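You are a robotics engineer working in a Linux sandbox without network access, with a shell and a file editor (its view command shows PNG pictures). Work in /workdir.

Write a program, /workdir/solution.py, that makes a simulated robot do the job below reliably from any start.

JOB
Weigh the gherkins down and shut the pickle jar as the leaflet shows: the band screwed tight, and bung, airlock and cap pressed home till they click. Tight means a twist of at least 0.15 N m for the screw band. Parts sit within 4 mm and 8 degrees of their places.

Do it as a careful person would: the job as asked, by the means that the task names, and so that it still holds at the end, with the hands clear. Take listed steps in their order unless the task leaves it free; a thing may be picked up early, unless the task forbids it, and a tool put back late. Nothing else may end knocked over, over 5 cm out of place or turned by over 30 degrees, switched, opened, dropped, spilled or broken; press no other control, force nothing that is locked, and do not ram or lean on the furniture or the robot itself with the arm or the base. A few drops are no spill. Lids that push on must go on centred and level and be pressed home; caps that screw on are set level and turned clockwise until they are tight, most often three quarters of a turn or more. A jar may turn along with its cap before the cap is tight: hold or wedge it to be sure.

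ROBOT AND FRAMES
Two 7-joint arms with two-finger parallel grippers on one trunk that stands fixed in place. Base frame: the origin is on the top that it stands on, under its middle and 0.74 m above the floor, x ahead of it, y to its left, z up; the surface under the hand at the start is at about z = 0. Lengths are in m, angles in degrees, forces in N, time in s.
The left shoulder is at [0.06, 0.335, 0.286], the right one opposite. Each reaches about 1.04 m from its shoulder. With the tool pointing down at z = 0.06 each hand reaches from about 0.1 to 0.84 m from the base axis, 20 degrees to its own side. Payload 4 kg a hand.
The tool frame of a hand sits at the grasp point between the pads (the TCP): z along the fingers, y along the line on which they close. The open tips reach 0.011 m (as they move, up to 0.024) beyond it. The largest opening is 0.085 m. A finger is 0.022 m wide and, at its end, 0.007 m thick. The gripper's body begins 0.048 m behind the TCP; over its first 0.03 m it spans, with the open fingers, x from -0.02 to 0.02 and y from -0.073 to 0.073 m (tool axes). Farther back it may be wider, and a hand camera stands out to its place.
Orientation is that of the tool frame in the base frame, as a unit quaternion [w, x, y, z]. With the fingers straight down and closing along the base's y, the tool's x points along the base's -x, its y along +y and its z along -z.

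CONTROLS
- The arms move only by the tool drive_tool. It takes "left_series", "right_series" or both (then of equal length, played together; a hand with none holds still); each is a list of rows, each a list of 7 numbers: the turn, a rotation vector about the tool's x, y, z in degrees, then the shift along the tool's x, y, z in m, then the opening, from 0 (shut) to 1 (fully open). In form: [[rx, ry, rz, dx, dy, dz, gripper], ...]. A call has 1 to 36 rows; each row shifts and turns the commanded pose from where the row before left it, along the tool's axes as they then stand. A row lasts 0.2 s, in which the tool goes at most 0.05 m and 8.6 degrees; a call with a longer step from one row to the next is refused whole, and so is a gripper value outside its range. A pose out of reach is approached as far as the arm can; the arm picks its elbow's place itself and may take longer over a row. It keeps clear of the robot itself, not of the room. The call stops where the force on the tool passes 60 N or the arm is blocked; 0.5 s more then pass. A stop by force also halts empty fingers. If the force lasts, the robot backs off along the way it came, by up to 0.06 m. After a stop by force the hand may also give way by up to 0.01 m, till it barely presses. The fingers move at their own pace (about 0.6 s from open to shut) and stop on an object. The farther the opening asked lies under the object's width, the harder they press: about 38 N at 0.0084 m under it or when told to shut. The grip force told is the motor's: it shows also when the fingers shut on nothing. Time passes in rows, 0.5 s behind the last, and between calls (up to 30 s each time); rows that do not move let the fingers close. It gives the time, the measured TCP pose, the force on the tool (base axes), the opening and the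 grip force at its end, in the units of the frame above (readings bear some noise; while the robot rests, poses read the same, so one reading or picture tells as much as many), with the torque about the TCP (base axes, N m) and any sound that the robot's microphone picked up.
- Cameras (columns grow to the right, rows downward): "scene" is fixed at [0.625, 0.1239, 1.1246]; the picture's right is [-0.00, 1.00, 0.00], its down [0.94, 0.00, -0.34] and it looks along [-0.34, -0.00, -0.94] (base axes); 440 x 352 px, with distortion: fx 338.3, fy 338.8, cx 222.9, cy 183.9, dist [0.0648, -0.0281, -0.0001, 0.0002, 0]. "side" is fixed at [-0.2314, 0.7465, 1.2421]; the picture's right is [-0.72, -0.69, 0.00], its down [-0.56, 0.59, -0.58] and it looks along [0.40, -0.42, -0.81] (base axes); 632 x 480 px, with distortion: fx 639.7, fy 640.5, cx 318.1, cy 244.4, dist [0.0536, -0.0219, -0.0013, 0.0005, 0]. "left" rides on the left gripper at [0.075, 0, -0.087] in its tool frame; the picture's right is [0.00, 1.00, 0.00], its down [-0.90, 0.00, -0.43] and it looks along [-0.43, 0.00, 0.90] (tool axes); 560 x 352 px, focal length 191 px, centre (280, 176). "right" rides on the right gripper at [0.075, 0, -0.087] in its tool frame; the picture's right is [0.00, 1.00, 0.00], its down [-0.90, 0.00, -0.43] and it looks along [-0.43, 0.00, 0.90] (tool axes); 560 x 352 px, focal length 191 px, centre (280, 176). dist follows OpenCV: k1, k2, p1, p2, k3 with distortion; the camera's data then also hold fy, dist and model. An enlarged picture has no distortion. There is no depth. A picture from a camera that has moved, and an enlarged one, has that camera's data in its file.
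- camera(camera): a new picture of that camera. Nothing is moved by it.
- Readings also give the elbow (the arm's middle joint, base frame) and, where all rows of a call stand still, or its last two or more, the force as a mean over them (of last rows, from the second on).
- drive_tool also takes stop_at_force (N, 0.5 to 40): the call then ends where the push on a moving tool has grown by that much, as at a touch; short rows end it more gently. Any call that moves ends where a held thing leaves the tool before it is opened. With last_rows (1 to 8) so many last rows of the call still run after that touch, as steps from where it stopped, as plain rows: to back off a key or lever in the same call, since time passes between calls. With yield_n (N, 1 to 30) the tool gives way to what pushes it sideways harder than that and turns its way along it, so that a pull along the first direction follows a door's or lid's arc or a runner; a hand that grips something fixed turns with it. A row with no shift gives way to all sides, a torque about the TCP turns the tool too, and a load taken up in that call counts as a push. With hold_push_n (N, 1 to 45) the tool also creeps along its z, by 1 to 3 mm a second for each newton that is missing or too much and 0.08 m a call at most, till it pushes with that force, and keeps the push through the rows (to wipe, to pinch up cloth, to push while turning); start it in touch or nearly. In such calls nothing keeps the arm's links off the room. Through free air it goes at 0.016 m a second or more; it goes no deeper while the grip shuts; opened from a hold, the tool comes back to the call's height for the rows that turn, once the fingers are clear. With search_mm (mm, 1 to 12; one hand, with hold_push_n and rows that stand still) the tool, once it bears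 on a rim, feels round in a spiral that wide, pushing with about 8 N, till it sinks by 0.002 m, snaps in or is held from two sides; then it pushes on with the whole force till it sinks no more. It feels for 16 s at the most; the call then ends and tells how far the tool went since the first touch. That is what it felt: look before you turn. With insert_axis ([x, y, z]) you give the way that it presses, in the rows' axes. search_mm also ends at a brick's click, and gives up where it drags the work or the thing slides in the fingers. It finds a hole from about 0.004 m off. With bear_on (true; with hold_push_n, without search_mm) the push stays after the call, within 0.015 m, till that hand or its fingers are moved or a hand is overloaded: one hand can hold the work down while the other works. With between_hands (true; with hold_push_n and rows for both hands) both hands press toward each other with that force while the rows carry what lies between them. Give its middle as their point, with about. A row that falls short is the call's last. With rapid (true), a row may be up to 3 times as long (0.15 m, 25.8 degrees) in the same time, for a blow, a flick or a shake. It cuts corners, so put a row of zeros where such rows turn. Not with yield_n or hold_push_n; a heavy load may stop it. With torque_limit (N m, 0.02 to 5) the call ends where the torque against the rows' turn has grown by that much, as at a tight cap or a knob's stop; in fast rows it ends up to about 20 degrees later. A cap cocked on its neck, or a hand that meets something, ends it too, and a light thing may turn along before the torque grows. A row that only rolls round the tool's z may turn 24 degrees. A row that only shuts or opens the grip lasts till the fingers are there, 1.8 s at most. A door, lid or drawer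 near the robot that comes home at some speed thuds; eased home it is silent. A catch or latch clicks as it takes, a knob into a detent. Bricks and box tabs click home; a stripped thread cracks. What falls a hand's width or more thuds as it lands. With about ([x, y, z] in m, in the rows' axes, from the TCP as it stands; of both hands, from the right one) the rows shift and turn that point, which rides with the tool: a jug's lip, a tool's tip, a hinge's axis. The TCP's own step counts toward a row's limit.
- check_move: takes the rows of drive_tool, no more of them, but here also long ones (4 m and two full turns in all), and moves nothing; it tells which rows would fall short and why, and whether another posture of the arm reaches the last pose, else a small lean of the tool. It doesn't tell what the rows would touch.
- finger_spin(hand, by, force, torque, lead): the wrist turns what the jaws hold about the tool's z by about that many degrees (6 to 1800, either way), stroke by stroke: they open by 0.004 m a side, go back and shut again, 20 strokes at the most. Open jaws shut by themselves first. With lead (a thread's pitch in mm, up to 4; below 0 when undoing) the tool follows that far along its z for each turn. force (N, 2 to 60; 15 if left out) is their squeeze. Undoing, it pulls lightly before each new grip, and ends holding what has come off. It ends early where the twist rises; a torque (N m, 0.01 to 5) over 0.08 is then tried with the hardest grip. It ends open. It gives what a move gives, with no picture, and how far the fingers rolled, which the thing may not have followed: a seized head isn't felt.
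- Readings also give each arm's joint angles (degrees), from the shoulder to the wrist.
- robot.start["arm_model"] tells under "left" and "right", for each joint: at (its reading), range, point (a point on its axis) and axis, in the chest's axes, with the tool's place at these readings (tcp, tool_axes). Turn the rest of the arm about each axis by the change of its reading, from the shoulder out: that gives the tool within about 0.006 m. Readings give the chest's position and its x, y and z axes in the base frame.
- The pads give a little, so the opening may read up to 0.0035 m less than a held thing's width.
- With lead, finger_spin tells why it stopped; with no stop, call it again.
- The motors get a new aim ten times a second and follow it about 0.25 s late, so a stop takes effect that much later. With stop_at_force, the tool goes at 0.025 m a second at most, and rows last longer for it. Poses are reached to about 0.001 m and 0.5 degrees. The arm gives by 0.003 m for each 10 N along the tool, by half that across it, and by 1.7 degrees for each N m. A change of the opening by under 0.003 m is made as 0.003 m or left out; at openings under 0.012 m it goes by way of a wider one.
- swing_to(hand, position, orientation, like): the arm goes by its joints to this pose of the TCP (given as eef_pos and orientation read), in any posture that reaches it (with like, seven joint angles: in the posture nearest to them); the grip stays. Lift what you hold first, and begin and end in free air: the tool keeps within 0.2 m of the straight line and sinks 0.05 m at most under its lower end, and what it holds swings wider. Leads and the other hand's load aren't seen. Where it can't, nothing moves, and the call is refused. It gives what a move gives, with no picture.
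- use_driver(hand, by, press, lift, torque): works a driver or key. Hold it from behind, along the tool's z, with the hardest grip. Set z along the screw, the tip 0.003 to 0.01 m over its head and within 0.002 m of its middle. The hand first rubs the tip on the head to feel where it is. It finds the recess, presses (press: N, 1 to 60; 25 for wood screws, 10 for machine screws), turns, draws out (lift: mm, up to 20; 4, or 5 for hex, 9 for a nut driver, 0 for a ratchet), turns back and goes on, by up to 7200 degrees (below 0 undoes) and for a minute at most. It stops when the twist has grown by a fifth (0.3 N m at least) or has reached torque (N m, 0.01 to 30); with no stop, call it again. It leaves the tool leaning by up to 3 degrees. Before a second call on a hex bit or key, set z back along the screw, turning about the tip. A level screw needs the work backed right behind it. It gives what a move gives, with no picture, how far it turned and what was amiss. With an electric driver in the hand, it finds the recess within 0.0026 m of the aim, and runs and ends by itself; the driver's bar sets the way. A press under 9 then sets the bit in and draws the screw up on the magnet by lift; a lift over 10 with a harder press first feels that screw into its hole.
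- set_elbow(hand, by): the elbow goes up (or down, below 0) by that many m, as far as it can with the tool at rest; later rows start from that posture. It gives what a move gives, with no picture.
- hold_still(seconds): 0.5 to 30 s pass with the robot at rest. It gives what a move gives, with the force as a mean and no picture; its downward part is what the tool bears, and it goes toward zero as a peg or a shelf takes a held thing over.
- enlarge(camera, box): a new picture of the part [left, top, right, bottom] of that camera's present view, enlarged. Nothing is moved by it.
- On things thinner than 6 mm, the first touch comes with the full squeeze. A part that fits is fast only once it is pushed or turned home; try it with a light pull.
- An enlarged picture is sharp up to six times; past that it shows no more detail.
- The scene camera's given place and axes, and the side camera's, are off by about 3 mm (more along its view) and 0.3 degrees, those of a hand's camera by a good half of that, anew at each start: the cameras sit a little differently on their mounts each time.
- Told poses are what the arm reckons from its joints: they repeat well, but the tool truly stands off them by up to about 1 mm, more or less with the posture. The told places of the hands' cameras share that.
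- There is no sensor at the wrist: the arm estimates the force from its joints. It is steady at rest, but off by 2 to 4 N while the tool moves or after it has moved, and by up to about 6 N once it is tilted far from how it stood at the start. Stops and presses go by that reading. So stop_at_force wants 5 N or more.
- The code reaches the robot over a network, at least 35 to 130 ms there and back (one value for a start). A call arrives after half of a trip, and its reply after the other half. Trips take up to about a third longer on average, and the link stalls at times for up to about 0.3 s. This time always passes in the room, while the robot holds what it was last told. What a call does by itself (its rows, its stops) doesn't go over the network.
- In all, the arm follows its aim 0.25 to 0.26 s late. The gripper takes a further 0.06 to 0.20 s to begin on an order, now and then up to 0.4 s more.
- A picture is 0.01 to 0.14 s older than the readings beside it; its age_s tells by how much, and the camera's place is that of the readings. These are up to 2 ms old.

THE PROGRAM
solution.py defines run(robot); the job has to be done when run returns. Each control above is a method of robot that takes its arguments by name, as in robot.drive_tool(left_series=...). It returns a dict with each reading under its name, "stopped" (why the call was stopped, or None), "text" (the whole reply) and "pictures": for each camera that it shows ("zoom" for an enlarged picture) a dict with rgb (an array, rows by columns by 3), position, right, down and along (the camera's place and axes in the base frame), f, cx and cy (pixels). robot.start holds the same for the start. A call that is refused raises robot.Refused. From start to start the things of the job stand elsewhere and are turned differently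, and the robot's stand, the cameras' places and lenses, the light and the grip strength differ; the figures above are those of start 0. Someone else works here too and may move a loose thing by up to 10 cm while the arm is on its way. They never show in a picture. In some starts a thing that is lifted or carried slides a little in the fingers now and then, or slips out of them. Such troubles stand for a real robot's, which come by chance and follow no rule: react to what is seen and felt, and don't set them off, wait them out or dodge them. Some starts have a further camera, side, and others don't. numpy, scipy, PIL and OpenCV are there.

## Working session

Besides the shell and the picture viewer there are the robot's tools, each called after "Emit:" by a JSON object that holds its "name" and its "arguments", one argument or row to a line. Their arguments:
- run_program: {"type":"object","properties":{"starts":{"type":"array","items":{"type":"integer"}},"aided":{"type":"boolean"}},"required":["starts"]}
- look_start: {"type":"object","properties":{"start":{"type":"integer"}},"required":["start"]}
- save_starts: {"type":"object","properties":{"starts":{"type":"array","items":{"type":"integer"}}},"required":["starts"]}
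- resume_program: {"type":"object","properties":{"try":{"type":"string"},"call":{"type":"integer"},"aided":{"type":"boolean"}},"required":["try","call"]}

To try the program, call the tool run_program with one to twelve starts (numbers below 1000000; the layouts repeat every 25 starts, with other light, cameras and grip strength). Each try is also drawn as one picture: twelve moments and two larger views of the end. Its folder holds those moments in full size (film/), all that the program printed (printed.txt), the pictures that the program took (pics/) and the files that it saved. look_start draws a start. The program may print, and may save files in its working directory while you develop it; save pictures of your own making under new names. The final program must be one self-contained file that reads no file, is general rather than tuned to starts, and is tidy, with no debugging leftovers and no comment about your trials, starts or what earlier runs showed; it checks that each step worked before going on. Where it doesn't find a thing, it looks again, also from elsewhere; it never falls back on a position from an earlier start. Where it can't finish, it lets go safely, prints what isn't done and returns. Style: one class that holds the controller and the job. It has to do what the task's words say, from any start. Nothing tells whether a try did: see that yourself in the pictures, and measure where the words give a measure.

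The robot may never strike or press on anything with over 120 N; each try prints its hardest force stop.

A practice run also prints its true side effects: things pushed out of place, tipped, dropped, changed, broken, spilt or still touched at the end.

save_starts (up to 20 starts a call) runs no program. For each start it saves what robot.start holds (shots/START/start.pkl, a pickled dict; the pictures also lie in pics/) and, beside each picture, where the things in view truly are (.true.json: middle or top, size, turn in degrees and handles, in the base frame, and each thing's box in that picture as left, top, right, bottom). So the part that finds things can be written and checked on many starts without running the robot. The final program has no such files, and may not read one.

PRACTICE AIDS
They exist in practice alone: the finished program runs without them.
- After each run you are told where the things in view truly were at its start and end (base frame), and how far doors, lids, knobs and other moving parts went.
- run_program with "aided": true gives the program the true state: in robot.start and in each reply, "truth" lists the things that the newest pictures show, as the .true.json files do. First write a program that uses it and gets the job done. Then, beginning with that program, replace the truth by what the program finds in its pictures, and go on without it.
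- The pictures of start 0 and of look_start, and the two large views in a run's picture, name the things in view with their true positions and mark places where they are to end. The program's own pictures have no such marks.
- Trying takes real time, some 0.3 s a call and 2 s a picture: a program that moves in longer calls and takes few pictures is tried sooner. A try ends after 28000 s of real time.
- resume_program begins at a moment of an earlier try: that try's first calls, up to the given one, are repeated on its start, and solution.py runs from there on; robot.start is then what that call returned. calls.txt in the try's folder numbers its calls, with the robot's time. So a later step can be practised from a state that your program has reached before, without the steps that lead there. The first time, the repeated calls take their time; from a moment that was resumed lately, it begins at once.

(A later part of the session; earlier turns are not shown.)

```bash
cd /workdir; sed -n 431,843p src/e_job.py
```

```text
            if not self.look_at(hand, top, 0.06, [tool], distances):
                continue
            view = without(self.zoom(hand, circle(top, 0.066), 0.012), self.load_model(hand))
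            if self.sight(view, (3, 3, 0.5, 0, 0, 3 * ("band" in names))):
                if len(self.built) == 1:
                    self.gherkins = gherkin_heading(view, self.built["jar"])
                return
            kind = next(name for name in ("band", "lid", "seal", "grid", "jar") if name in self.built)
            views = [without(view, self.load_model(hand)) for view in self.wide_views(hand)]
            score, pose = spot(views, kind, RESTS[kind][0], top[:2, 3], (0.2, 0.2), 0.002, self.built[kind][2, 3])[0]
            if score > LEAST_SCORE[kind]:
                turn = heading(pose[:, 0]) - heading(self.built[kind][:, 0]) if kind == "band" else 0
                motion = shift(*pose[:2, 3]) @ rot(2, wrap(turn, 180)) @ shift(*-self.built[kind][:2, 3])
                self.built = {name: motion @ pose for name, pose in self.built.items()}
        raise RuntimeError("the jar could not be made out")

    # ------------------------------------------------------------ taking and setting down

    def seats(self, name):
        """The poses in which a part is home on the jar."""
        seat = SEATS[kind_of(name)]
        centre = shift(*self.built[seat.on][:2, 3], seat.home)
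        if kind_of(name) != "weight":
            return centre @ spins()
        sides = centre @ rot(2, self.gherkins) @ spins(2) @ shift(x=0.001)
        taken = [pose for other, pose in self.built.items() if kind_of(other) == "weight"]
        return np.array([side for side in sides if all(side[:, 0] @ pose[:, 0] < 0 for pose in taken)])

    def seat_choices(self, hand, name, hold, width):
        """The seats that a hand can set a part in, with their costs, best first."""
        seat = SEATS[kind_of(name)]
        tools = self.seats(name) @ np.linalg.inv(hold)
        tools = np.stack([shift(z=up) @ tools for up in (0, seat.entry - seat.home + 0.03)], 1)
        costs = np.maximum(12 - joint_room(arm_joints(hand, tools)).min(1), 0) * 2
        return self.easiest(hand, tools, costs, opening=width + 0.01, loaded=False, fingers=False)

    def grasp_choices(self, name, pose):
        """The ways to take a part that lies in this pose, as (cost, hand, grasp), best first."""
        grasps = GRASPS[kind_of(name)]
        tools = pose @ grasps.tool
        tools = np.stack([tools, tools @ shift(z=-0.025), tools @ shift(z=-STAND_OFF), shift(z=0.03) @ tools], 1)
        tips = tip_height(tools[:, 0], grasps.width)
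        behind_lip = (name == "seal") & (0.1 < tips) & (tips < SEATS["seal"].entry)
        scraping = (lean(pose) > 20) & (tips < 0.0008)
        choices = []
        for hand in HANDS:
            for width in np.unique(grasps.width):
                costs = np.where((grasps.width == width) & ~behind_lip & ~scraping, grasps.cost, np.inf)
                able, costs = self.easiest(hand, tools, costs, gap=0.001, opening=width + GRASP_ROOM, ignore=name,
                                           fingers=pose[2, 3] < 0.1)
                choices += [(cost, hand, grasp) for grasp, cost in zip(able, costs)]
        return sorted(choices)

    def plan(self, name, choices):
        """Of these ways to take a part, the best that also lets it be fitted, as (cost, hand, grasp)."""
        grasps = GRASPS[kind_of(name)]
        plans = []
        for cost, hand, grasp in [choice for choice in choices if grasps.fits[choice[2]]][:60]:
            if len(plans) >= 12 or (plans and cost > min(plans)[0]):
                break
            _, costs = self.seat_choices(hand, name, np.linalg.inv(grasps.tool[grasp]), grasps.width[grasp])
            plans += [(cost + costs[0], hand, grasp)] if len(costs) else []
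        return min(plans, default=None)

    def pick(self, name):
        """Takes a loose part after a close look; tells whether the grasp lets it be fitted."""
        grasps, wrong, barred, seen, misses = GRASPS[kind_of(name)], [], [], False, 0
        for _ in range(24):
            if name not in self.loose:
                self.search(name, wrong)
            choices = [choice for choice in self.grasp_choices(name, self.loose[name]) if choice[1:] not in barred]
            if not choices or misses == 4:
                wrong.append(self.loose[name])
                self.search(name, wrong)
                barred, seen, misses = [], False, 0
                continue
            plan = self.plan(name, choices)
            _, hand, grasp = plan or choices[0]
            goal = self.loose[name] @ grasps.tool[grasp]
            offset = between(self.tool(hand), goal @ shift(z=-STAND_OFF))
            near = seen and np.linalg.norm(offset[:3]) < 0.04 and np.linalg.norm(offset[3:]) < 35
            self.grip(hand, grasps.width[grasp] + GRASP_ROOM if near else FULL_OPENING)
            if not self.travel(hand, goal @ shift(z=-STAND_OFF)):
                barred.append((hand, grasp))
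            elif not near:
                seen = self.measure(hand, name)
                misses = misses if seen else 4
            elif self.take(hand, name, goal, grasps.width[grasp]):
                return plan is not None
            else:
                barred.append((hand, grasp))
                seen, misses = False, misses + 1
        raise RuntimeError(f"the {name} could not be picked up")

    def close_on(self, hand, goal, width, soft=False):
        """Goes down to a grasp and shuts the fingers; backs out and says so unless they hold what was meant."""
        self.move(hand, goal @ shift(z=-0.03), stop_at_force=8)
        if self.feel(hand, goal) < 0.0025:
            self.grip(hand, width - 0.006 if soft else 0)
            narrower = width - self.readings[hand + "_opening"]
            if -0.003 < narrower < (0.008 if soft else 0.0045) and self.readings[hand + "_gripper_force"] > 1.5:
                return True
            self.grip(hand, width + GRASP_ROOM)
        self.move(hand, goal @ shift(z=-STAND_OFF))
        return False

    def take(self, hand, name, goal, width):
        """Grasps a loose part and lifts it; tells whether it was there."""
        if not self.close_on(hand, goal, width, soft=name == "bung"):
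            return False
        lay = self.loose.pop(name)
        missed = between(self.tool(hand), goal) * [1, 0, 1, 0, 1, 0]
        self.held = SimpleNamespace(hand=hand, name=name, width=width, pose=screw(missed) @ np.linalg.inv(goal) @ lay)
        self.move(hand, shift(z=0.03) @ self.tool(hand), 0.01)
        self.measure_hold()
        return True

    def let_go(self, room):
        """Opens the hand a little and backs it out; gives the pose in which the part was left."""
        hand, kind = self.held.hand, kind_of(self.held.name)
        pose = self.tool(hand) @ self.held.pose
        width, self.held = self.held.width, None
        self.grip(hand, self.readings[hand + "_opening"] - 0.002)
        self.grip(hand, width + room)
        away = self.tool(hand) @ shift(z=-0.05) if kind == "cup" else shift(z=0.05) @ self.tool(hand)
        self.move(hand, away, 0.01)
        return pose

    def free_places(self, rest):
        """Poses in which the held part can be laid on the table, resting in one way, easiest first."""
        hand, kind = self.held.hand, kind_of(self.held.name)
        spots = np.vstack([circle(shift(*self.built["jar"][:2, 3]), radius) for radius in (0.17, 0.21, 0.25, 0.29)])
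        others = cKDTree(np.vstack([apply(pose, CLOUDS[kind_of(other)])[:, :2]
                                    for other, pose in {**self.loose, **self.built}.items()]))
        room = others.query(spots[:, :2])[0] - RADII[kind]
        costs = np.where((room > 0.005) & (spots[:, 0] > 0.14), 300 * np.maximum(0.04 - room, 0), np.inf)
        poses = np.array([shift(*place) @ spin @ rest for place in spots for spin in spins(12)])
        tools = poses @ np.linalg.inv(self.held.pose)
        costs = np.where(tip_height(tools, self.held.width) > -0.002, np.repeat(costs, 12), np.inf)
        order, _ = self.easiest(hand, np.stack([tools, shift(z=0.05) @ tools], 1), costs, gap=0.001,
                                opening=self.held.width + GRASP_ROOM)
        return poses[order]

    def put_aside(self, for_regrasp):
        """Lays the part on a free spot of the table; for a regrasp, on one from which it can be fitted."""
        hand, name, kind = self.held.hand, self.held.name, kind_of(self.held.name)
        for rest, _, _ in RESTS[kind]:
            if lying(rest):
                self.held.pose = min(self.held.pose @ spins(72), key=lambda hold: (rest @ np.linalg.inv(hold))[2, 2])
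            poses = self.free_places(rest)[:80:4]
            plans = [self.plan(name, self.grasp_choices(name, pose)) if for_regrasp else (0,) for pose in poses]
            for _, index in sorted((plan[0], index) for index, plan in enumerate(plans) if plan):
                if self.travel(hand, shift(z=0.05) @ poses[index] @ np.linalg.inv(self.held.pose)):
                    self.measure_hold()
                    self.feel(hand, shift(z=-0.002) @ poses[index] @ np.linalg.inv(self.held.pose))
                    self.let_go(0.02 if kind == "cup" else GRASP_ROOM)
                    self.loose[name] = poses[index]
                    return
        raise RuntimeError(f"there is no free place for the {name}")

    # ------------------------------------------------------------ fitting

    def foot(self):
        """Height of the held part's foot."""
        return (self.tool(self.held.hand) @ self.held.pose)[2, 3]

    def lower(self, name):
        """Sets the held part into its seat; tells whether it has gone in."""
        hand, seat = self.held.hand, SEATS[kind_of(name)]
        for aside in ((0, 0), (0, 0), (1, 0), (-0.5, 0.9), (-0.5, -0.9)):
            order, _ = self.seat_choices(hand, name, self.held.pose, self.held.width)
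            if not len(order):
                return False

            def tool_at(height):
                offset = shift(aside[0] * MM, aside[1] * MM, height - seat.home)
                return offset @ self.seats(name)[order[0]] @ np.linalg.inv(self.held.pose)

            self.sight_jar(hand, tool_at(seat.entry))
            if not self.travel(hand, tool_at(seat.entry + 0.025)):
                return False
            self.measure_hold()
            self.move(hand, tool_at(seat.entry + 0.012), stop_at_force=10)
            self.settle(hand, tool_at(seat.entry + 0.005))
            touched = self.feel(hand, tool_at(seat.home - 0.004)) > 0.0017
            if name in FELT_IN and seat.landed < self.foot() < seat.entry + 0.002:
                down = -self.tool(hand)[2, :3]
                self.drive(hand, np.zeros((8, 6)), hold_push_n=18, search_mm=3, insert_axis=down.tolist())
                self.ease_off(hand)
            if touched and self.foot() < seat.landed:
                return True
            self.move(hand, tool_at(seat.entry + 0.025), 0.01)
            self.measure_hold()
        return False

    def inspect(self, hand, name, expected):
        """Looks at a part that was left on the jar; gives its pose, or None if it is not there."""
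        kind = kind_of(name)
        self.grip(hand, FULL_OPENING)
        centre = shift(*expected[:2, 3], max(expected[2, 3], 0.172))
        tools = [self.tool(hand)] if lean(self.tool(hand)) > 145 else spins(12) @ TOOL_DOWN
        for distances in ((0.16, 0.19, 0.22), (0.26, 0.3)):
            if self.look_at(hand, centre, 0.066, tools, distances):
                view = self.zoom(hand, circle(centre, 0.066), 0.01)
                if kind not in ("seal", "lid", "band"):
                    self.sight(without(view, [(SHAPES[kind], expected)]), (1, 1, 0.5, 0, 0, 1 * ("band" in self.built)))
                pose, support = self.refine(view, kind, expected, (2, 2, 2, 2, 2, 3 * (kind in ("weight", "band"))))
                if support > LEAST_SUPPORT:
                    return pose
            tools = spins(12) @ TOOL_DOWN
        return None

    def sits(self, name, pose):
        """Whether a part in this pose is level and as deep and as central in its seat as it has to be."""
        seat = SEATS[kind_of(name)]
        seats = self.seats(name)
        nearest = seats[np.argmax(seats[:, :, 0] @ pose[:, 0])]
        turned = abs(wrap(heading(pose[:, 0]) - heading(nearest[:, 0]))) if kind_of(name) == "weight" else 0
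        if name == "seal" and circle(pose, 0.057)[:, 2].max() > seat.home + 0.0023:
            return False
        return apart(pose, nearest) < 0.003 and lean(pose) < 4 and turned < 5 and pose[2, 3] < seat.home + 0.003

    def ease_off(self, hand):
        """Takes up the arm's give after a push from above."""
        up = 0.2 * MM * max(self.force(hand)[2], 0) * self.tool(hand)[2, :3]
        self.drive(hand, [[*up, 0, 0, 0]] * 2)

    def press(self, hand, name, clicks):
        """Presses a push fit with the finger tips, and turns it a little while it will not click.

        Tells whether it has clicked since this count of clicks, and is felt at its proper height.
        """
        face, opening, height, width = PUSH_FITS[name]
        seats = self.seats(name)
        tools = seats @ shift(z=face) @ TOOL_DOWN @ shift(z=-tip_reach(opening))
        order, _ = self.easiest(hand, np.stack([shift(z=0.02) @ tools, tools, tools @ rot(2, 30)], 1),
                                opening=opening, fingers=False)
        if not len(order) or not self.travel(hand, shift(z=0.025) @ tools[order[0]]):
            return False
        goal = tools[order[0]]
        for attempt in range(13):
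            if attempt:
                self.grip(hand, width + GRASP_ROOM)
                if not self.close_on(hand, seats[order[0]] @ pinch(shift(z=height), width, 0), width, name == "bung"):
                    break
                self.move(hand, self.tool(hand) @ rot(2, 30))
                self.grip(hand, width + 0.012)
                self.move(hand, shift(z=0.025) @ goal)
            self.grip(hand, opening)
            self.move(hand, shift(z=0.016) @ goal, stop_at_force=8)
            on_top = 0.0005 < self.feel(hand, shift(z=-0.004) @ goal) < 0.017
            for push in (22, 36):
                if on_top and (push < 30 or self.clicks == clicks):
                    self.drive(hand, np.zeros((8, 6)), hold_push_n=push)
            self.ease_off(hand)
            down = abs(self.tool(hand)[2, 3] - goal[2, 3]) < 0.003
            self.move(hand, shift(z=0.025) @ goal, 0.01)
            if self.clicks > clicks or not on_top:
                return on_top and down
        return False

    def finish(self, hand, name, left, clicks):
        """Presses a part that was left on the jar home, or looks how it lies; tells whether it is in its place."""
        home = SEATS[kind_of(name)].home
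        if name in PUSH_FITS and self.press(hand, name, clicks):
            self.built[name] = self.seats(name)[0]
            return True
        expected = shift(*left[:2, 3], home) @ rot(2, heading(left[:, 0]))
        pose = self.inspect(hand, name, expected)
        if pose is None:
            self.loose[name] = expected
            self.search(name, [])
        elif (name not in PUSH_FITS or self.clicks > clicks) and self.sits(name, pose):
            self.built[name] = shift(*pose[:2, 3], home) @ rot(2, heading(pose[:, 0]))
        else:
            self.loose[name] = pose
        return name in self.built

    def recover(self, name):
        """Finds a part again that has slipped out of the hand; tells whether it has fallen into its place."""
        fallen = self.loose.pop(name)
        hand = min(HANDS, key=lambda side: np.linalg.norm(self.tool(side)[:3, 3] - fallen[:3, 3]))
        if self.tool(hand)[2, 3] < 0.07 or apart(fallen, self.built["jar"]) < 0.1:
            self.move(hand, shift(z=0.06) @ self.tool(hand), stop_at_force=10)
        if apart(fallen, self.seats(name)[0]) < 0.006:
            return self.finish(hand, name, fallen, self.clicks)
        self.loose[name] = shift(*fallen[:2, 3])
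        self.search(name, [])
        return False

    def try_part(self, name):
        """Picks a part up, sets it in its seat and checks it; tells whether it is in its place."""
        clicks = self.clicks
        if not self.pick(name) or not self.lower(name):
            self.put_aside(for_regrasp=True)
            return False
        hand = self.held.hand
        left = self.let_go(RELEASE_ROOM.get(kind_of(name), 0.012))
        return self.finish(hand, name, left, clicks)

    def fit_part(self, name):
        for _ in range(8):
            try:
                if self.try_part(name):
                    return
            except InterruptedError:
                if self.recover(name):
                    return
        raise RuntimeError(f"the {name} would not go into its place")

    def plan_stroke(self):
        """The hand, the grasp on a lug and the angle of the longest clockwise stroke of the band."""
        grasps = [spin @ pinch(shift(0.062, 0, 0.03) @ flip, 0.012, 0) for spin in spins(2) for flip in spins(2)]
        strokes = []
        for hand in HANDS:
            gaps = self.clearance(hand, opening=0.03, fingers=False)
            for grasp in grasps:
                tools = self.built["band"] @ rot(2, -np.arange(-10, 240, 10)) @ grasp
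                joints = arm_joints(hand, tools)
                able = (joint_room(joints) > 3) & (gaps(joints) > 0.01)
                able &= joint_room(arm_joints(hand, shift(z=STAND_OFF) @ tools)) > 0
                able[1:] &= np.abs(np.diff(joints, axis=0)).max(1) < 60
                angle = 10 * np.argmin(np.r_[able, False]) - 20
                moving = np.abs(self.joints(hand) - PARKED)[:6].max() > 3
                strokes.append((angle + 100 * moving * (angle > 60), angle, hand, grasp))
        return max(strokes, key=lambda stroke: stroke[0])[1:]

    def twist(self, hand, most, lightly):
        """Turns the held band clockwise along its thread; gives the angle and whether it became tight.

        Unless lightly, the hand bears down on the band, which holds the jar fast on the table.
        """
        centre, start = self.built["band"][:3, 3], self.tool(hand)
        bearing = {} if lightly else {"hold_push_n": 30}

        def torque():
            arm = self.tool(hand)[:3, 3] - centre
            return np.cross(arm, self.force(hand))[2] + self.readings[hand + "_wrist_torque"][2]

        self.drive(hand, np.zeros((8 if bearing else 1, 6)), **bearing)
        running, turned, high = [torque() + 0.25], 0, 0
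        while (turned < most or high) and high < 2:
            angle = 2 if high else 8 if lightly else 5
            sink = BAND_LEAD * angle / 720 * lightly
            step = between(start, shift(z=-sink) @ swivel(centre, -angle / 2) @ start)
            free = self.drive(hand, [step, step], **bearing)
            turned += angle
            high = high + 1 if not free or torque() - np.median(running[-5:]) > TIGHT_TWIST else 0
            running += [] if high else [torque()]
        self.ease_off(hand)
        if high:
            self.move(hand, swivel(centre, 1.5) @ self.tool(hand))
        return (heading(start[:, 1]) - heading(self.tool(hand)[:, 1]) + 20) % 360 - 20, high > 0

    def tighten(self):
        """Screws the band down stroke by stroke until the twist rises, and checks that it has sunk."""
        turned = 0
        for _ in range(14):
            most, hand, grasp = self.plan_stroke()
            if most < 20 or not self.travel(hand, shift(z=0.05) @ self.built["band"] @ grasp):
                break
            self.grip(hand, 0.026)
            tight = False
            if self.close_on(hand, self.built["band"] @ grasp, 0.012):
                lightly = turned < 80
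                angle, tight = self.twist(hand, min(most, 120) if lightly else most, lightly)
                turned += angle
                self.built["band"] = shift(z=-BAND_LEAD * angle / 360) @ self.built["band"] @ rot(2, -angle)
                self.grip(hand, 0.024)
                self.move(hand, shift(z=0.05) @ self.tool(hand), 0.01)
            pose = self.inspect(hand, "band", self.built["band"])
            if pose is None:
                self.sight_jar(hand, self.tool(hand))
                continue
            drift = shift(*(pose - self.built["band"])[:2, 3])
            self.built = {name: drift @ place for name, place in self.built.items()}
            self.built["band"] = shift(*pose[:3, 3]) @ rot(2, heading(pose[:, 0]))
            if tight and not lightly and pose[2, 3] < BAND_DOWN and lean(pose) < 3:
                return
        raise RuntimeError("the band could not be screwed tight")

    # ------------------------------------------------------------ the whole job

    def work(self):
        for hand in HANDS:
            self.swing(hand, PARKED)
            self.grip(hand, FULL_OPENING)
        self.survey()
        for name in STEPS:
            self.fit_part(name)
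            if name == "band":
                self.tighten()
            self.done.append(name)

    def clear_away(self):
        """Lays down what is still held and takes both hands out of the way."""
        if self.held:
            self.put_aside(for_regrasp=False)
        for hand in HANDS:
            self.park(hand)

    def run(self):
        for task in (self.work, self.clear_away):
            try:
                task()
            except (RuntimeError, InterruptedError, self.robot.Refused) as trouble:
                print("Stopped:", trouble)
        left = [name for name in STEPS if name not in self.done]
        print("Not done: " + ", ".join(left) if left else "The gherkins are weighed down and the jar is shut.")


def run(robot):
    PickleJarJob(robot).run()
```

```bash
cd /workdir; cat dev/wrap.py; cat dev/build.sh dev/exp.sh tmp/sm.sh tmp/lg.sh tmp/tumble.py tmp/cu.py tmp/ov.py; cat dev/off.py
```

```text
# ======== DEV ONLY
import sys, json, time, traceback, pickle
from PIL import Image
_out=sys.stdout; _log=open('log.txt','w',buffering=1)
np.set_printoptions(precision=1,suppress=True,linewidth=200)
J=PickleJarJob; D=SimpleNamespace(n=0,pic=0,truth={},job=None,depth=0,t0=time.process_time(),start={})
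NAMES={'pressing grid':'grid','rubber seal':'seal','jar lid':'lid','screw band':'band','rubber bung':'bung','airlock cup':'cup','airlock float':'float','airlock cap':'cap','seal holder':'cross','airlock holder':'rack','pickle jar':'jar','leaflet':'leaflet','marble weight':'weight'}
def L(*a): print(f"{D.n:4d}",' '*D.depth,*a,file=_log)
def P(p): return 'None' if p is None else f"({p[0,3]*1e3:.1f},{p[1,3]*1e3:.1f},{p[2,3]*1e3:.1f} y{heading(p[:,0]):.0f} t{lean(p):.1f})"
def TR(k): return ' '.join(f"T({t['centre'][0]*1e3:.0f},{t['centre'][1]*1e3:.0f},{t['centre'][2]*1e3:.0f} f{t['foot_top_z'][0]*1e3:.0f} y{t['yaw']:.0f} t{t['tilt']})" for t in D.truth.get(k,[]))
def F(x):
    if isinstance(x,np.ndarray) and x.shape==(4,4): return P(x)
    if isinstance(x,(float,np.floating)): return f"{x:.4g}"
    if isinstance(x,tuple): return '('+','.join(map(F,x))+')'
    if isinstance(x,(str,int,bool,np.bool_,np.integer,type(None))): return str(x)
    return '.'
_call=J.call
def call(s,control,**a):
    D.job=s
    try: r=_call(s,control,**a)
    except s.robot.Refused as e: D.n+=1; L('REFUSED',control,str(e)[:200]); raise
    except InterruptedError as e: D.n+=1; L('SLIP',control,str(e),[P(s.tool(h)) for h in HANDS]); raise
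    D.n+=1
    if r.get('truth') and control in('enlarge','camera'):
        D.truth={}
        for t in r['truth']: D.truth.setdefault(NAMES[t['name']],[]).append(t)
    ex=[l[:150] for l in r['text'].split('\n') if not l.startswith(('left','right','chest','t:','taken','stopped in row')) and 'of its own' not in l and control!='enlarge']
    if r['stopped'] and 'as much as was asked' not in r['stopped']: ex.append(r['stopped'][:200])
    if ex: L('  >>',control,ex)
    if control=='enlarge':
        D.pic=D.n; pic=r['pictures']['zoom']; Image.fromarray(pic['rgb']).save(f'v{D.n}.png',compress_level=1)
        json.dump({**{k:(v.tolist() if hasattr(v,'tolist') else v) for k,v in pic.items() if k!='rgb'},'tool':{h:s.tool(h).tolist() for h in HANDS},'q':{h:s.joints(h).tolist() for h in HANDS},'w':{h:s.readings[h+'_opening'] for h in HANDS},'cal':s.camera_error.get(a['camera'],np.eye(4)).tolist(),'camera':a['camera'],'truth':r.get('truth'),'held':s.held and [s.held.name,s.held.pose.tolist()],'built':{k:v.tolist() for k,v in s.built.items()},'loose':{k:v.tolist() for k,v in s.loose.items()}},open(f'v{D.n}.json','w'))
    if control in('drive_tool','swing_to'):
        h=a.get('hand') or [k for k in a if k.endswith('series')][0][:-7]
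        L('   .',control[:5],h[0],P(s.tool(h)),'F',s.force(h),'w%.1f/%.0f'%(s.readings[h+'_opening']*1e3,s.readings[h+'_gripper_force']),'STOP' if r['stopped'] else '',np.round(s.joints(h)).astype(int) if control=='swing_to' else 'Mz%.2f'%s.readings[h+'_wrist_torque'][2])
    return r
J.call=call
_fit=fit
def fit(views,model,frame,doubt):
    m,su=_fit(views,model,frame,doubt); L('   f v%d'%D.pic,[float(d) for d in doubt],'su %.2f'%su,between(frame,m@frame)*[1e3,1e3,1e3,1,1,1]); return m,su
def hook(name,after=None):
    f=getattr(J,name)
    def g(s,*a,**k):
        if name in('fit_part','tighten','recover'): pickle.dump({k:v for k,v in vars(s).items() if k not in('robot','readings','work')},open(f'state{D.n}.pkl','wb'))
        if name in('fit_part','pick','lower','search','put_aside','press','tighten','twist','recover'): L('{',name,*map(F,a))
        D.depth+=1
        try: r=f(s,*a,**k)
        finally: D.depth-=1
        L('=',name,*[x for x in a if isinstance(x,str)],'->',F(r),after(s,*a) if after else ''); return r
    setattr(J,name,g)
for n in('fit_part','pick','lower','put_aside','press','tighten','twist','close_on','calibrate','plan','sits','recover'): hook(n)
hook('survey',lambda s:' '.join(k+P(v) for k,v in {**s.built,**s.loose}.items()))
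hook('search',lambda s,n,w:P(s.loose[n]))
hook('measure',lambda s,h,n:P(s.loose[n])+TR(kind_of(n)))
hook('measure_hold',lambda s:s.held.name+P(s.tool(s.held.hand)@s.held.pose)+TR(kind_of(s.held.name)))
hook('sight',lambda s,*a:P(s.built['jar'])+TR('jar'))
hook('inspect',lambda s,h,n,e:TR(kind_of(n)))
hook('feel',lambda s,*a,**k:P(s.tool(s.held.hand)@s.held.pose) if s.held else '')
_cand=J.candidates
def cand(s,views,name,*a):
    r=_cand(s,views,name,*a); L('   c',name,[(round(sc,2),np.round(p[:2,3]*1e3).tolist()) for sc,p in r[:2]]); return r
J.candidates=cand
_route=J.route
def route(s,h,q,room):
    r=_route(s,h,q,room)
    if r is None: L('NO ROUTE',room,h,s.joints(h),q,s.clearance(h)(np.array([s.joints(h),q]))*1e3)
    return r
J.route=route
def run(robot):
    job=J(robot)
    try: job.run()
    except Exception: traceback.print_exc(file=_log); print(traceback.format_exc()[-500:])
    L('END',job.done,'t',job.readings['t'],'cpu',time.process_time()-D.t0)
#!/bin/bash
cd /workdir; cat src/[a-e]_*.py > solution.py; [ "$1" = dev ] && cat dev/wrap.py >> solution.py; python3 -c "
import ast;ast.parse(open('solution.py').read())"; wc -l solution.py
#!/bin/bash
# exp.sh statefile [experiment.py] : dev build that restores a saved job state; without experiment it goes on with the job
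cd /workdir; dev/build.sh dev >/dev/null
python3 - "$1" >> solution.py <<'P'
import sys,base64,re
print("STATE=%r"%base64.b64encode(open(sys.argv[1],'rb').read()))
print('''
import base64
def restore(robot):
    j=J(robot); vars(j).update(pickle.loads(base64.b64decode(STATE))); D.job=j
    for k in [k for k in j.readings if 0]: pass
    return j
def truth(j,*ks,cam='scene'):
    r=j.robot.camera(camera=cam); D.n+=1
    for t in r['truth']:
        if NAMES[t['name']] in ks: print('  T',NAMES[t['name']],t['centre'],t['yaw'],t['tilt'],t['foot_top_z'])
def run(robot):
    job=restore(robot)
    def work():
        for name in STEPS:
            if name in job.done: continue
            if name not in job.built: job.fit_part(name)
            if name=='band': job.tighten()
            job.done.append(name)
    job.work=work
    try: job.run()
    except Exception: traceback.print_exc(file=_log); print(traceback.format_exc()[-500:])
    L('END',job.done,'t',job.readings['t'],'cpu',time.process_time()-D.t0)
''')
P
[ -n "$2" ] && cat "$2" >> solution.py; python3 -c "import ast;ast.parse(open('solution.py').read())"
#!/bin/bash
# short log: only the unusual
for r in "$@"; do echo "== $r"; grep -v "   \. \|   c \|   f v" /workdir/runs/$r/log.txt | grep -v "{ search\|{ recover\|= recover.*False\|= calib.*True\|= survey\|= plan\|= sight -> True\|= feel\|= close_on.*True\|= measure_hold\|= measure .*True\|= sits.*True\|= pick.*True\|= lower.*True\|= fit_part\|{ pick\|{ lower\|= inspect.*-> (\|{ twist\|{ press\|= press.*True\|heard: snap\|{ tighten\|= tighten\|NO ROUTE 0.03" | cut -c1-170 | awk '/{ fit_part/{printf "%s:%s%s ",$1,$4,$5; n=1; next} /= twist/{printf "%s ",$6; n=1; next} {if(n)print ""; n=0; print}'; done
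#!/bin/bash
# lg.sh run from to [all]
if [ -n "$4" ]; then awk -v a=$2 -v b=$3 '$1>=a && $1<=b' /workdir/runs/$1/log.txt | cut -c1-190
else awk -v a=$2 -v b=$3 '$1>=a && $1<=b' /workdir/runs/$1/log.txt | grep -v "   \. \|   c \|   f v" | cut -c1-190; fi
import random as _r
DROPS={'bung':1,'float':1,'cap':1}
_take=J.take
def take(s,hand,name,goal,width):
    if not _take(s,hand,name,goal,width): return False
    if DROPS.get(name,0)>0:
        DROPS[name]-=1; rng=_r.Random(int(goal[0,3]*1e6))
        ang=rng.choice((60,75,90,105)) if name!='float' else 50
        spots=circle(shift(*s.built['jar'][:2,3],0.075),0.2,12); spots=spots[spots[:,0]>0.2]
        tools=np.array([shift(*p)@sp@rot(1,a)@np.linalg.inv(s.held.pose) for p in spots for sp in spins(12) for a in (ang,-ang)])
        order,_=s.easiest(hand,tools[:,None],gap=0.008,opening=0.07)
        if not len(order):
            tools=shift(z=0.04)@tools; order,_=s.easiest(hand,tools[:,None],gap=0.008,opening=0.07)
        for i in order[:4]:
            if s.travel(hand,tools[i]):
                L('DROP',name,P(s.tool(hand)@s.held.pose)); s.grip(hand,width+0.015); s.lose()
        L('NO DROP')
    return True
J.take=take
exec(open('/workdir/dev/off.py').read()); exec(open('/workdir/src/e_job.py').read())
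import pickle
def job(state,**q):
    j=PickleJarJob(SimpleNamespace(start={})); vars(j).update(pickle.load(open(state,'rb')))
    for h in HANDS: j.readings[h+'_joint angles']=np.array(q.get(h,PARKED))*JOINT_SIGNS[h]
    return j
def why(j,name,pose):
    g=GRASPS[kind_of(name)]; tools=pose@g.tool
    tools=np.stack([tools,tools@shift(z=-0.025),tools@shift(z=-STAND_OFF),shift(z=0.03)@tools],1)
    for h in HANDS:
        q=arm_joints(h,tools); room=joint_room(q).min(1)
        gap=j.clearance(h,opening=g.width[0]+.014,ignore=name)(q.reshape(-1,7)).reshape(len(q),-1).min(1)
        print(h,[(round(180-lean(t[0])),round(r),round(x*1e3)) for t,r,x in list(zip(tools,room,gap))[::2]])
if __name__=='__main__':
  for st,pose in (('runs/036_start8/state423.pkl',shift(.2283,.0886,.0151)@rot(2,-112)@rot(1,84.1)),('runs/036_start9/state410.pkl',None)):
    j=job(st); print({k:np.round(v[:2,3],3).tolist() for k,v in j.loose.items()}); pose=j.loose['cup'] if pose is None else pose
    print(pose[:3,3],pose[:3,2]); why(j,'cup',pose); c=j.grasp_choices('cup',pose); print(c[:3],j.plan('cup',c))
# usage: ov.py run cols scale n1 n2 ... : overlays held + built models
exec(open('/workdir/dev/off.py').read())
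import sys
run=sys.argv[1]; cols=int(sys.argv[2]); sc=float(sys.argv[3]); ims=[]
for n in sys.argv[4:]:
    raw=n.endswith('r'); n=n.rstrip('r')
    c=json.load(open(f'/workdir/runs/{run}/v{n}.json'))
    v=load(f'/workdir/runs/{run}/v{n}',np.array(c['cal']))
    m=[]
    if c['held']: m=[(SHAPES[kind_of(c['held'][0])],v.tool@np.array(c['held'][1]))]
    else: m=[(SHAPES[kind_of(k)],np.array(p)) for k,p in c['built'].items() if k in('lid','band','bung','cup','cap') or 'lid' not in c['built']]
    im=cv2.resize(v.rgb,None,fx=sc,fy=sc,interpolation=cv2.INTER_CUBIC) if raw else draw(v,m,sc)
    cv2.putText(im,n,(4,16),0,0.6,(255,255,0),2); ims.append(im)
sheet(ims,cols)
for _f in('a_geom','b_mesh','c_parts','d_vision'): exec(open(f'/workdir/src/{_f}.py').read())
import json,glob,time,os
from PIL import Image
np.set_printoptions(precision=2,suppress=True,linewidth=170)
NAMES={'pressing grid':'grid','rubber seal':'seal','jar lid':'lid','screw band':'band','rubber bung':'bung','airlock cup':'cup','airlock float':'float','airlock cap':'cap','seal holder':'cross','airlock holder':'rack','pickle jar':'jar','leaflet':'leaflet','marble weight':'weight'}
def load(f,cal=np.eye(4),mask=True):
    c=json.load(open(f+'.json')); c['rgb']=np.array(Image.open(f+'.png').convert('RGB'))
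    v=make_view(c,cal); v.rgb=c['rgb']; v.raw=c
    if 'tool' in c:
        v.hand=min(HANDS,key=lambda h:np.linalg.norm((np.array(c['tool'][h])@CAMERA_MOUNT)[:3,3]-c['position']))
        v.tool=np.array(c['tool'][v.hand]); v.w=c['w'][v.hand]; v=without(v,hand_model(v.tool,v.w)+(POST+sum((arm_model(h,np.array(c['q'][h])) for h in HANDS),[]) if 'q' in c else []),1) if mask else v
    return v
def true_pose(t):
    k=NAMES[t['name']]; P=shift(*t['centre'][:2],max(0,t['foot_top_z'][0]))@rot(2,t['yaw'])
    return k,(P@shift(x=-0.0265) if k=='weight' else P)
def draw(v,model,scale=2,crop=None,mask=False):
    im=cv2.resize(v.rgb,None,fx=scale,fy=scale,interpolation=cv2.INTER_CUBIC)
    P,n,w=visible_edges(v,model); uv=(project(v,P)+0.5)*scale-0.5
    for u,a in zip(uv,w): cv2.circle(im,(int(u[0]*16),int(u[1]*16)),12,(255,0,255) if a==1 else (0,255,255),-1,cv2.LINE_AA,4)
    if mask:
        c,_=cv2.findContours(cv2.resize(1-v.clear,None,fx=scale,fy=scale).astype(np.uint8),cv2.RETR_LIST,1); cv2.drawContours(im,c,-1,(255,255,0))
    if crop and len(uv):
        c=((uv.min(0)+uv.max(0))/2).astype(int); x=int(np.clip(c[0]-crop[0]//2,0,im.shape[1]-crop[0])); y=int(np.clip(c[1]-crop[1]//2,0,im.shape[0]-crop[1])); im=im[y:y+crop[1],x:x+crop[0]]
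    return im
def sheet(ims,cols,name='m'):
    h,w=max(i.shape[0] for i in ims),max(i.shape[1] for i in ims); M=np.zeros((h*((len(ims)+cols-1)//cols),w*cols,3),np.uint8)
    for k,i in enumerate(ims): M[k//cols*h:k//cols*h+i.shape[0],k%cols*w:k%cols*w+i.shape[1]]=i
    Image.fromarray(M).save(f'/workdir/tmp/{name}.png')
```

```bash
cd /workdir; ls runs/ | grep 042; tmp/sm.sh 042_start{5,14,8,16}
```

```text
042_start11
042_start12
042_start13
042_start14
042_start15
042_start16
042_start4
042_start5
042_start8
042_start9
== 042_start5
26:grid 59:weight1 
  73    SLIP swing_to the weight 1 slipped out of the hand ['(351.8,383.2,87.7 y92 t179.6)', '(227.7,-335.2,516.5 y-7 t159.9)']
  78    = search weight 1 -> None (363.8,390.9,0.0 y-173 t0.0)
  88    SLIP drive_tool the weight 1 slipped out of the hand ['(342.4,390.6,81.2 y93 t179.6)', '(227.6,-335.0,516.5 y-7 t159.9)']
  93    = search weight 1 -> None (375.8,394.9,0.0 y-173 t0.0)
125:weight2 
 136    = close_on left -> False 
 153    SLIP swing_to the weight 2 slipped out of the hand ['(516.0,246.9,173.4 y60 t175.2)', '(226.8,-335.7,516.4 y-7 t159.9)']
 158    = search weight 2 -> None (497.8,136.1,0.0 y-155 t0.0)
191:seal 226:lid 259:band (119.4,False) (220.3,False) (35.45,True) 400:bung 
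 415    DROP bung (389.6,-219.7,74.7 y150 t60.0)
 421    = search bung -> None (512.0,-314.0,0.0 y0 t0.0)
 426    = measure right bung -> False (512.0,-314.0,0.0 y0 t0.0)T(516,-318,11 f-11 y30 t63)
 485    = search bung -> None (530.0,-322.0,21.6 y180 t180.0)
 489    = measure right bung -> False (530.0,-322.0,21.6 y180 t180.0)T(516,-318,11 f-11 y30 t63)
 549  END ['grid', 'weight 1', 'weight 2', 'seal', 'lid', 'band'] t 834.6 cpu 88.13227878900001
== 042_start14
44:grid 78:weight1 112:weight2 146:seal 178:lid 213:band (120.4,False) (230.7,False) (25.78,True) 355:bung 
 371    DROP bung (337.1,-144.4,75.3 y-60 t75.1)
 377    = search bung -> None (268.3,-249.1,13.9 y-140 t90.0)
 381    = measure right bung -> False (268.3,-249.1,13.9 y-140 t90.0)T(258,-259,11 f-11 y147 t63)
 440    = search bung -> None (248.0,-274.0,21.6 y180 t180.0)
 444    = measure right bung -> False (248.0,-274.0,21.6 y180 t180.0)T(258,-259,11 f-11 y147 t63)
 503    = search bung -> None (745.9,268.6,13.9 y-100 t90.0)
 563  END ['grid', 'weight 1', 'weight 2', 'seal', 'lid', 'band'] t 852.1 cpu 123.247717234
== 042_start8
44:grid 78:weight1 111:weight2 143:seal 174:lid 209:band (120,False) (170,False) (81.02,True) 349:bung 
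 365    REFUSED swing_to it found no way there; nothing moved
 366    SLIP swing_to the bung slipped out of the hand ['(227.4,334.5,516.6 y6 t160.0)', '(247.5,-190.7,166.4 y136 t147.5)']
 371    = search bung -> None (220.0,-178.0,0.0 y0 t0.0)
 435  END ['grid', 'weight 1', 'weight 2', 'seal', 'lid', 'band'] t 696.4 cpu 78.546708575
== 042_start16
26:grid 59:weight1 89:weight2 123:seal 155:lid 187:band (119.9,False) (219.7,False) (35.84,True) 328:bung 
 343    DROP bung (462.5,3.4,75.1 y-120 t74.8)
 349    = search bung -> None (502.0,-10.0,0.0 y0 t0.0)
 365   = pick bung -> False 
 365   { put_aside
 365  { put_aside
 372     >> drive_tool ['stopped in row 1 (left hand): the held thing left the tool; the commanded pose is now the measured one']
 374  = put_aside -> None 
 376  END ['grid', 'weight 1', 'weight 2', 'seal', 'lid', 'band'] t 572.9 cpu 37.041226938
```

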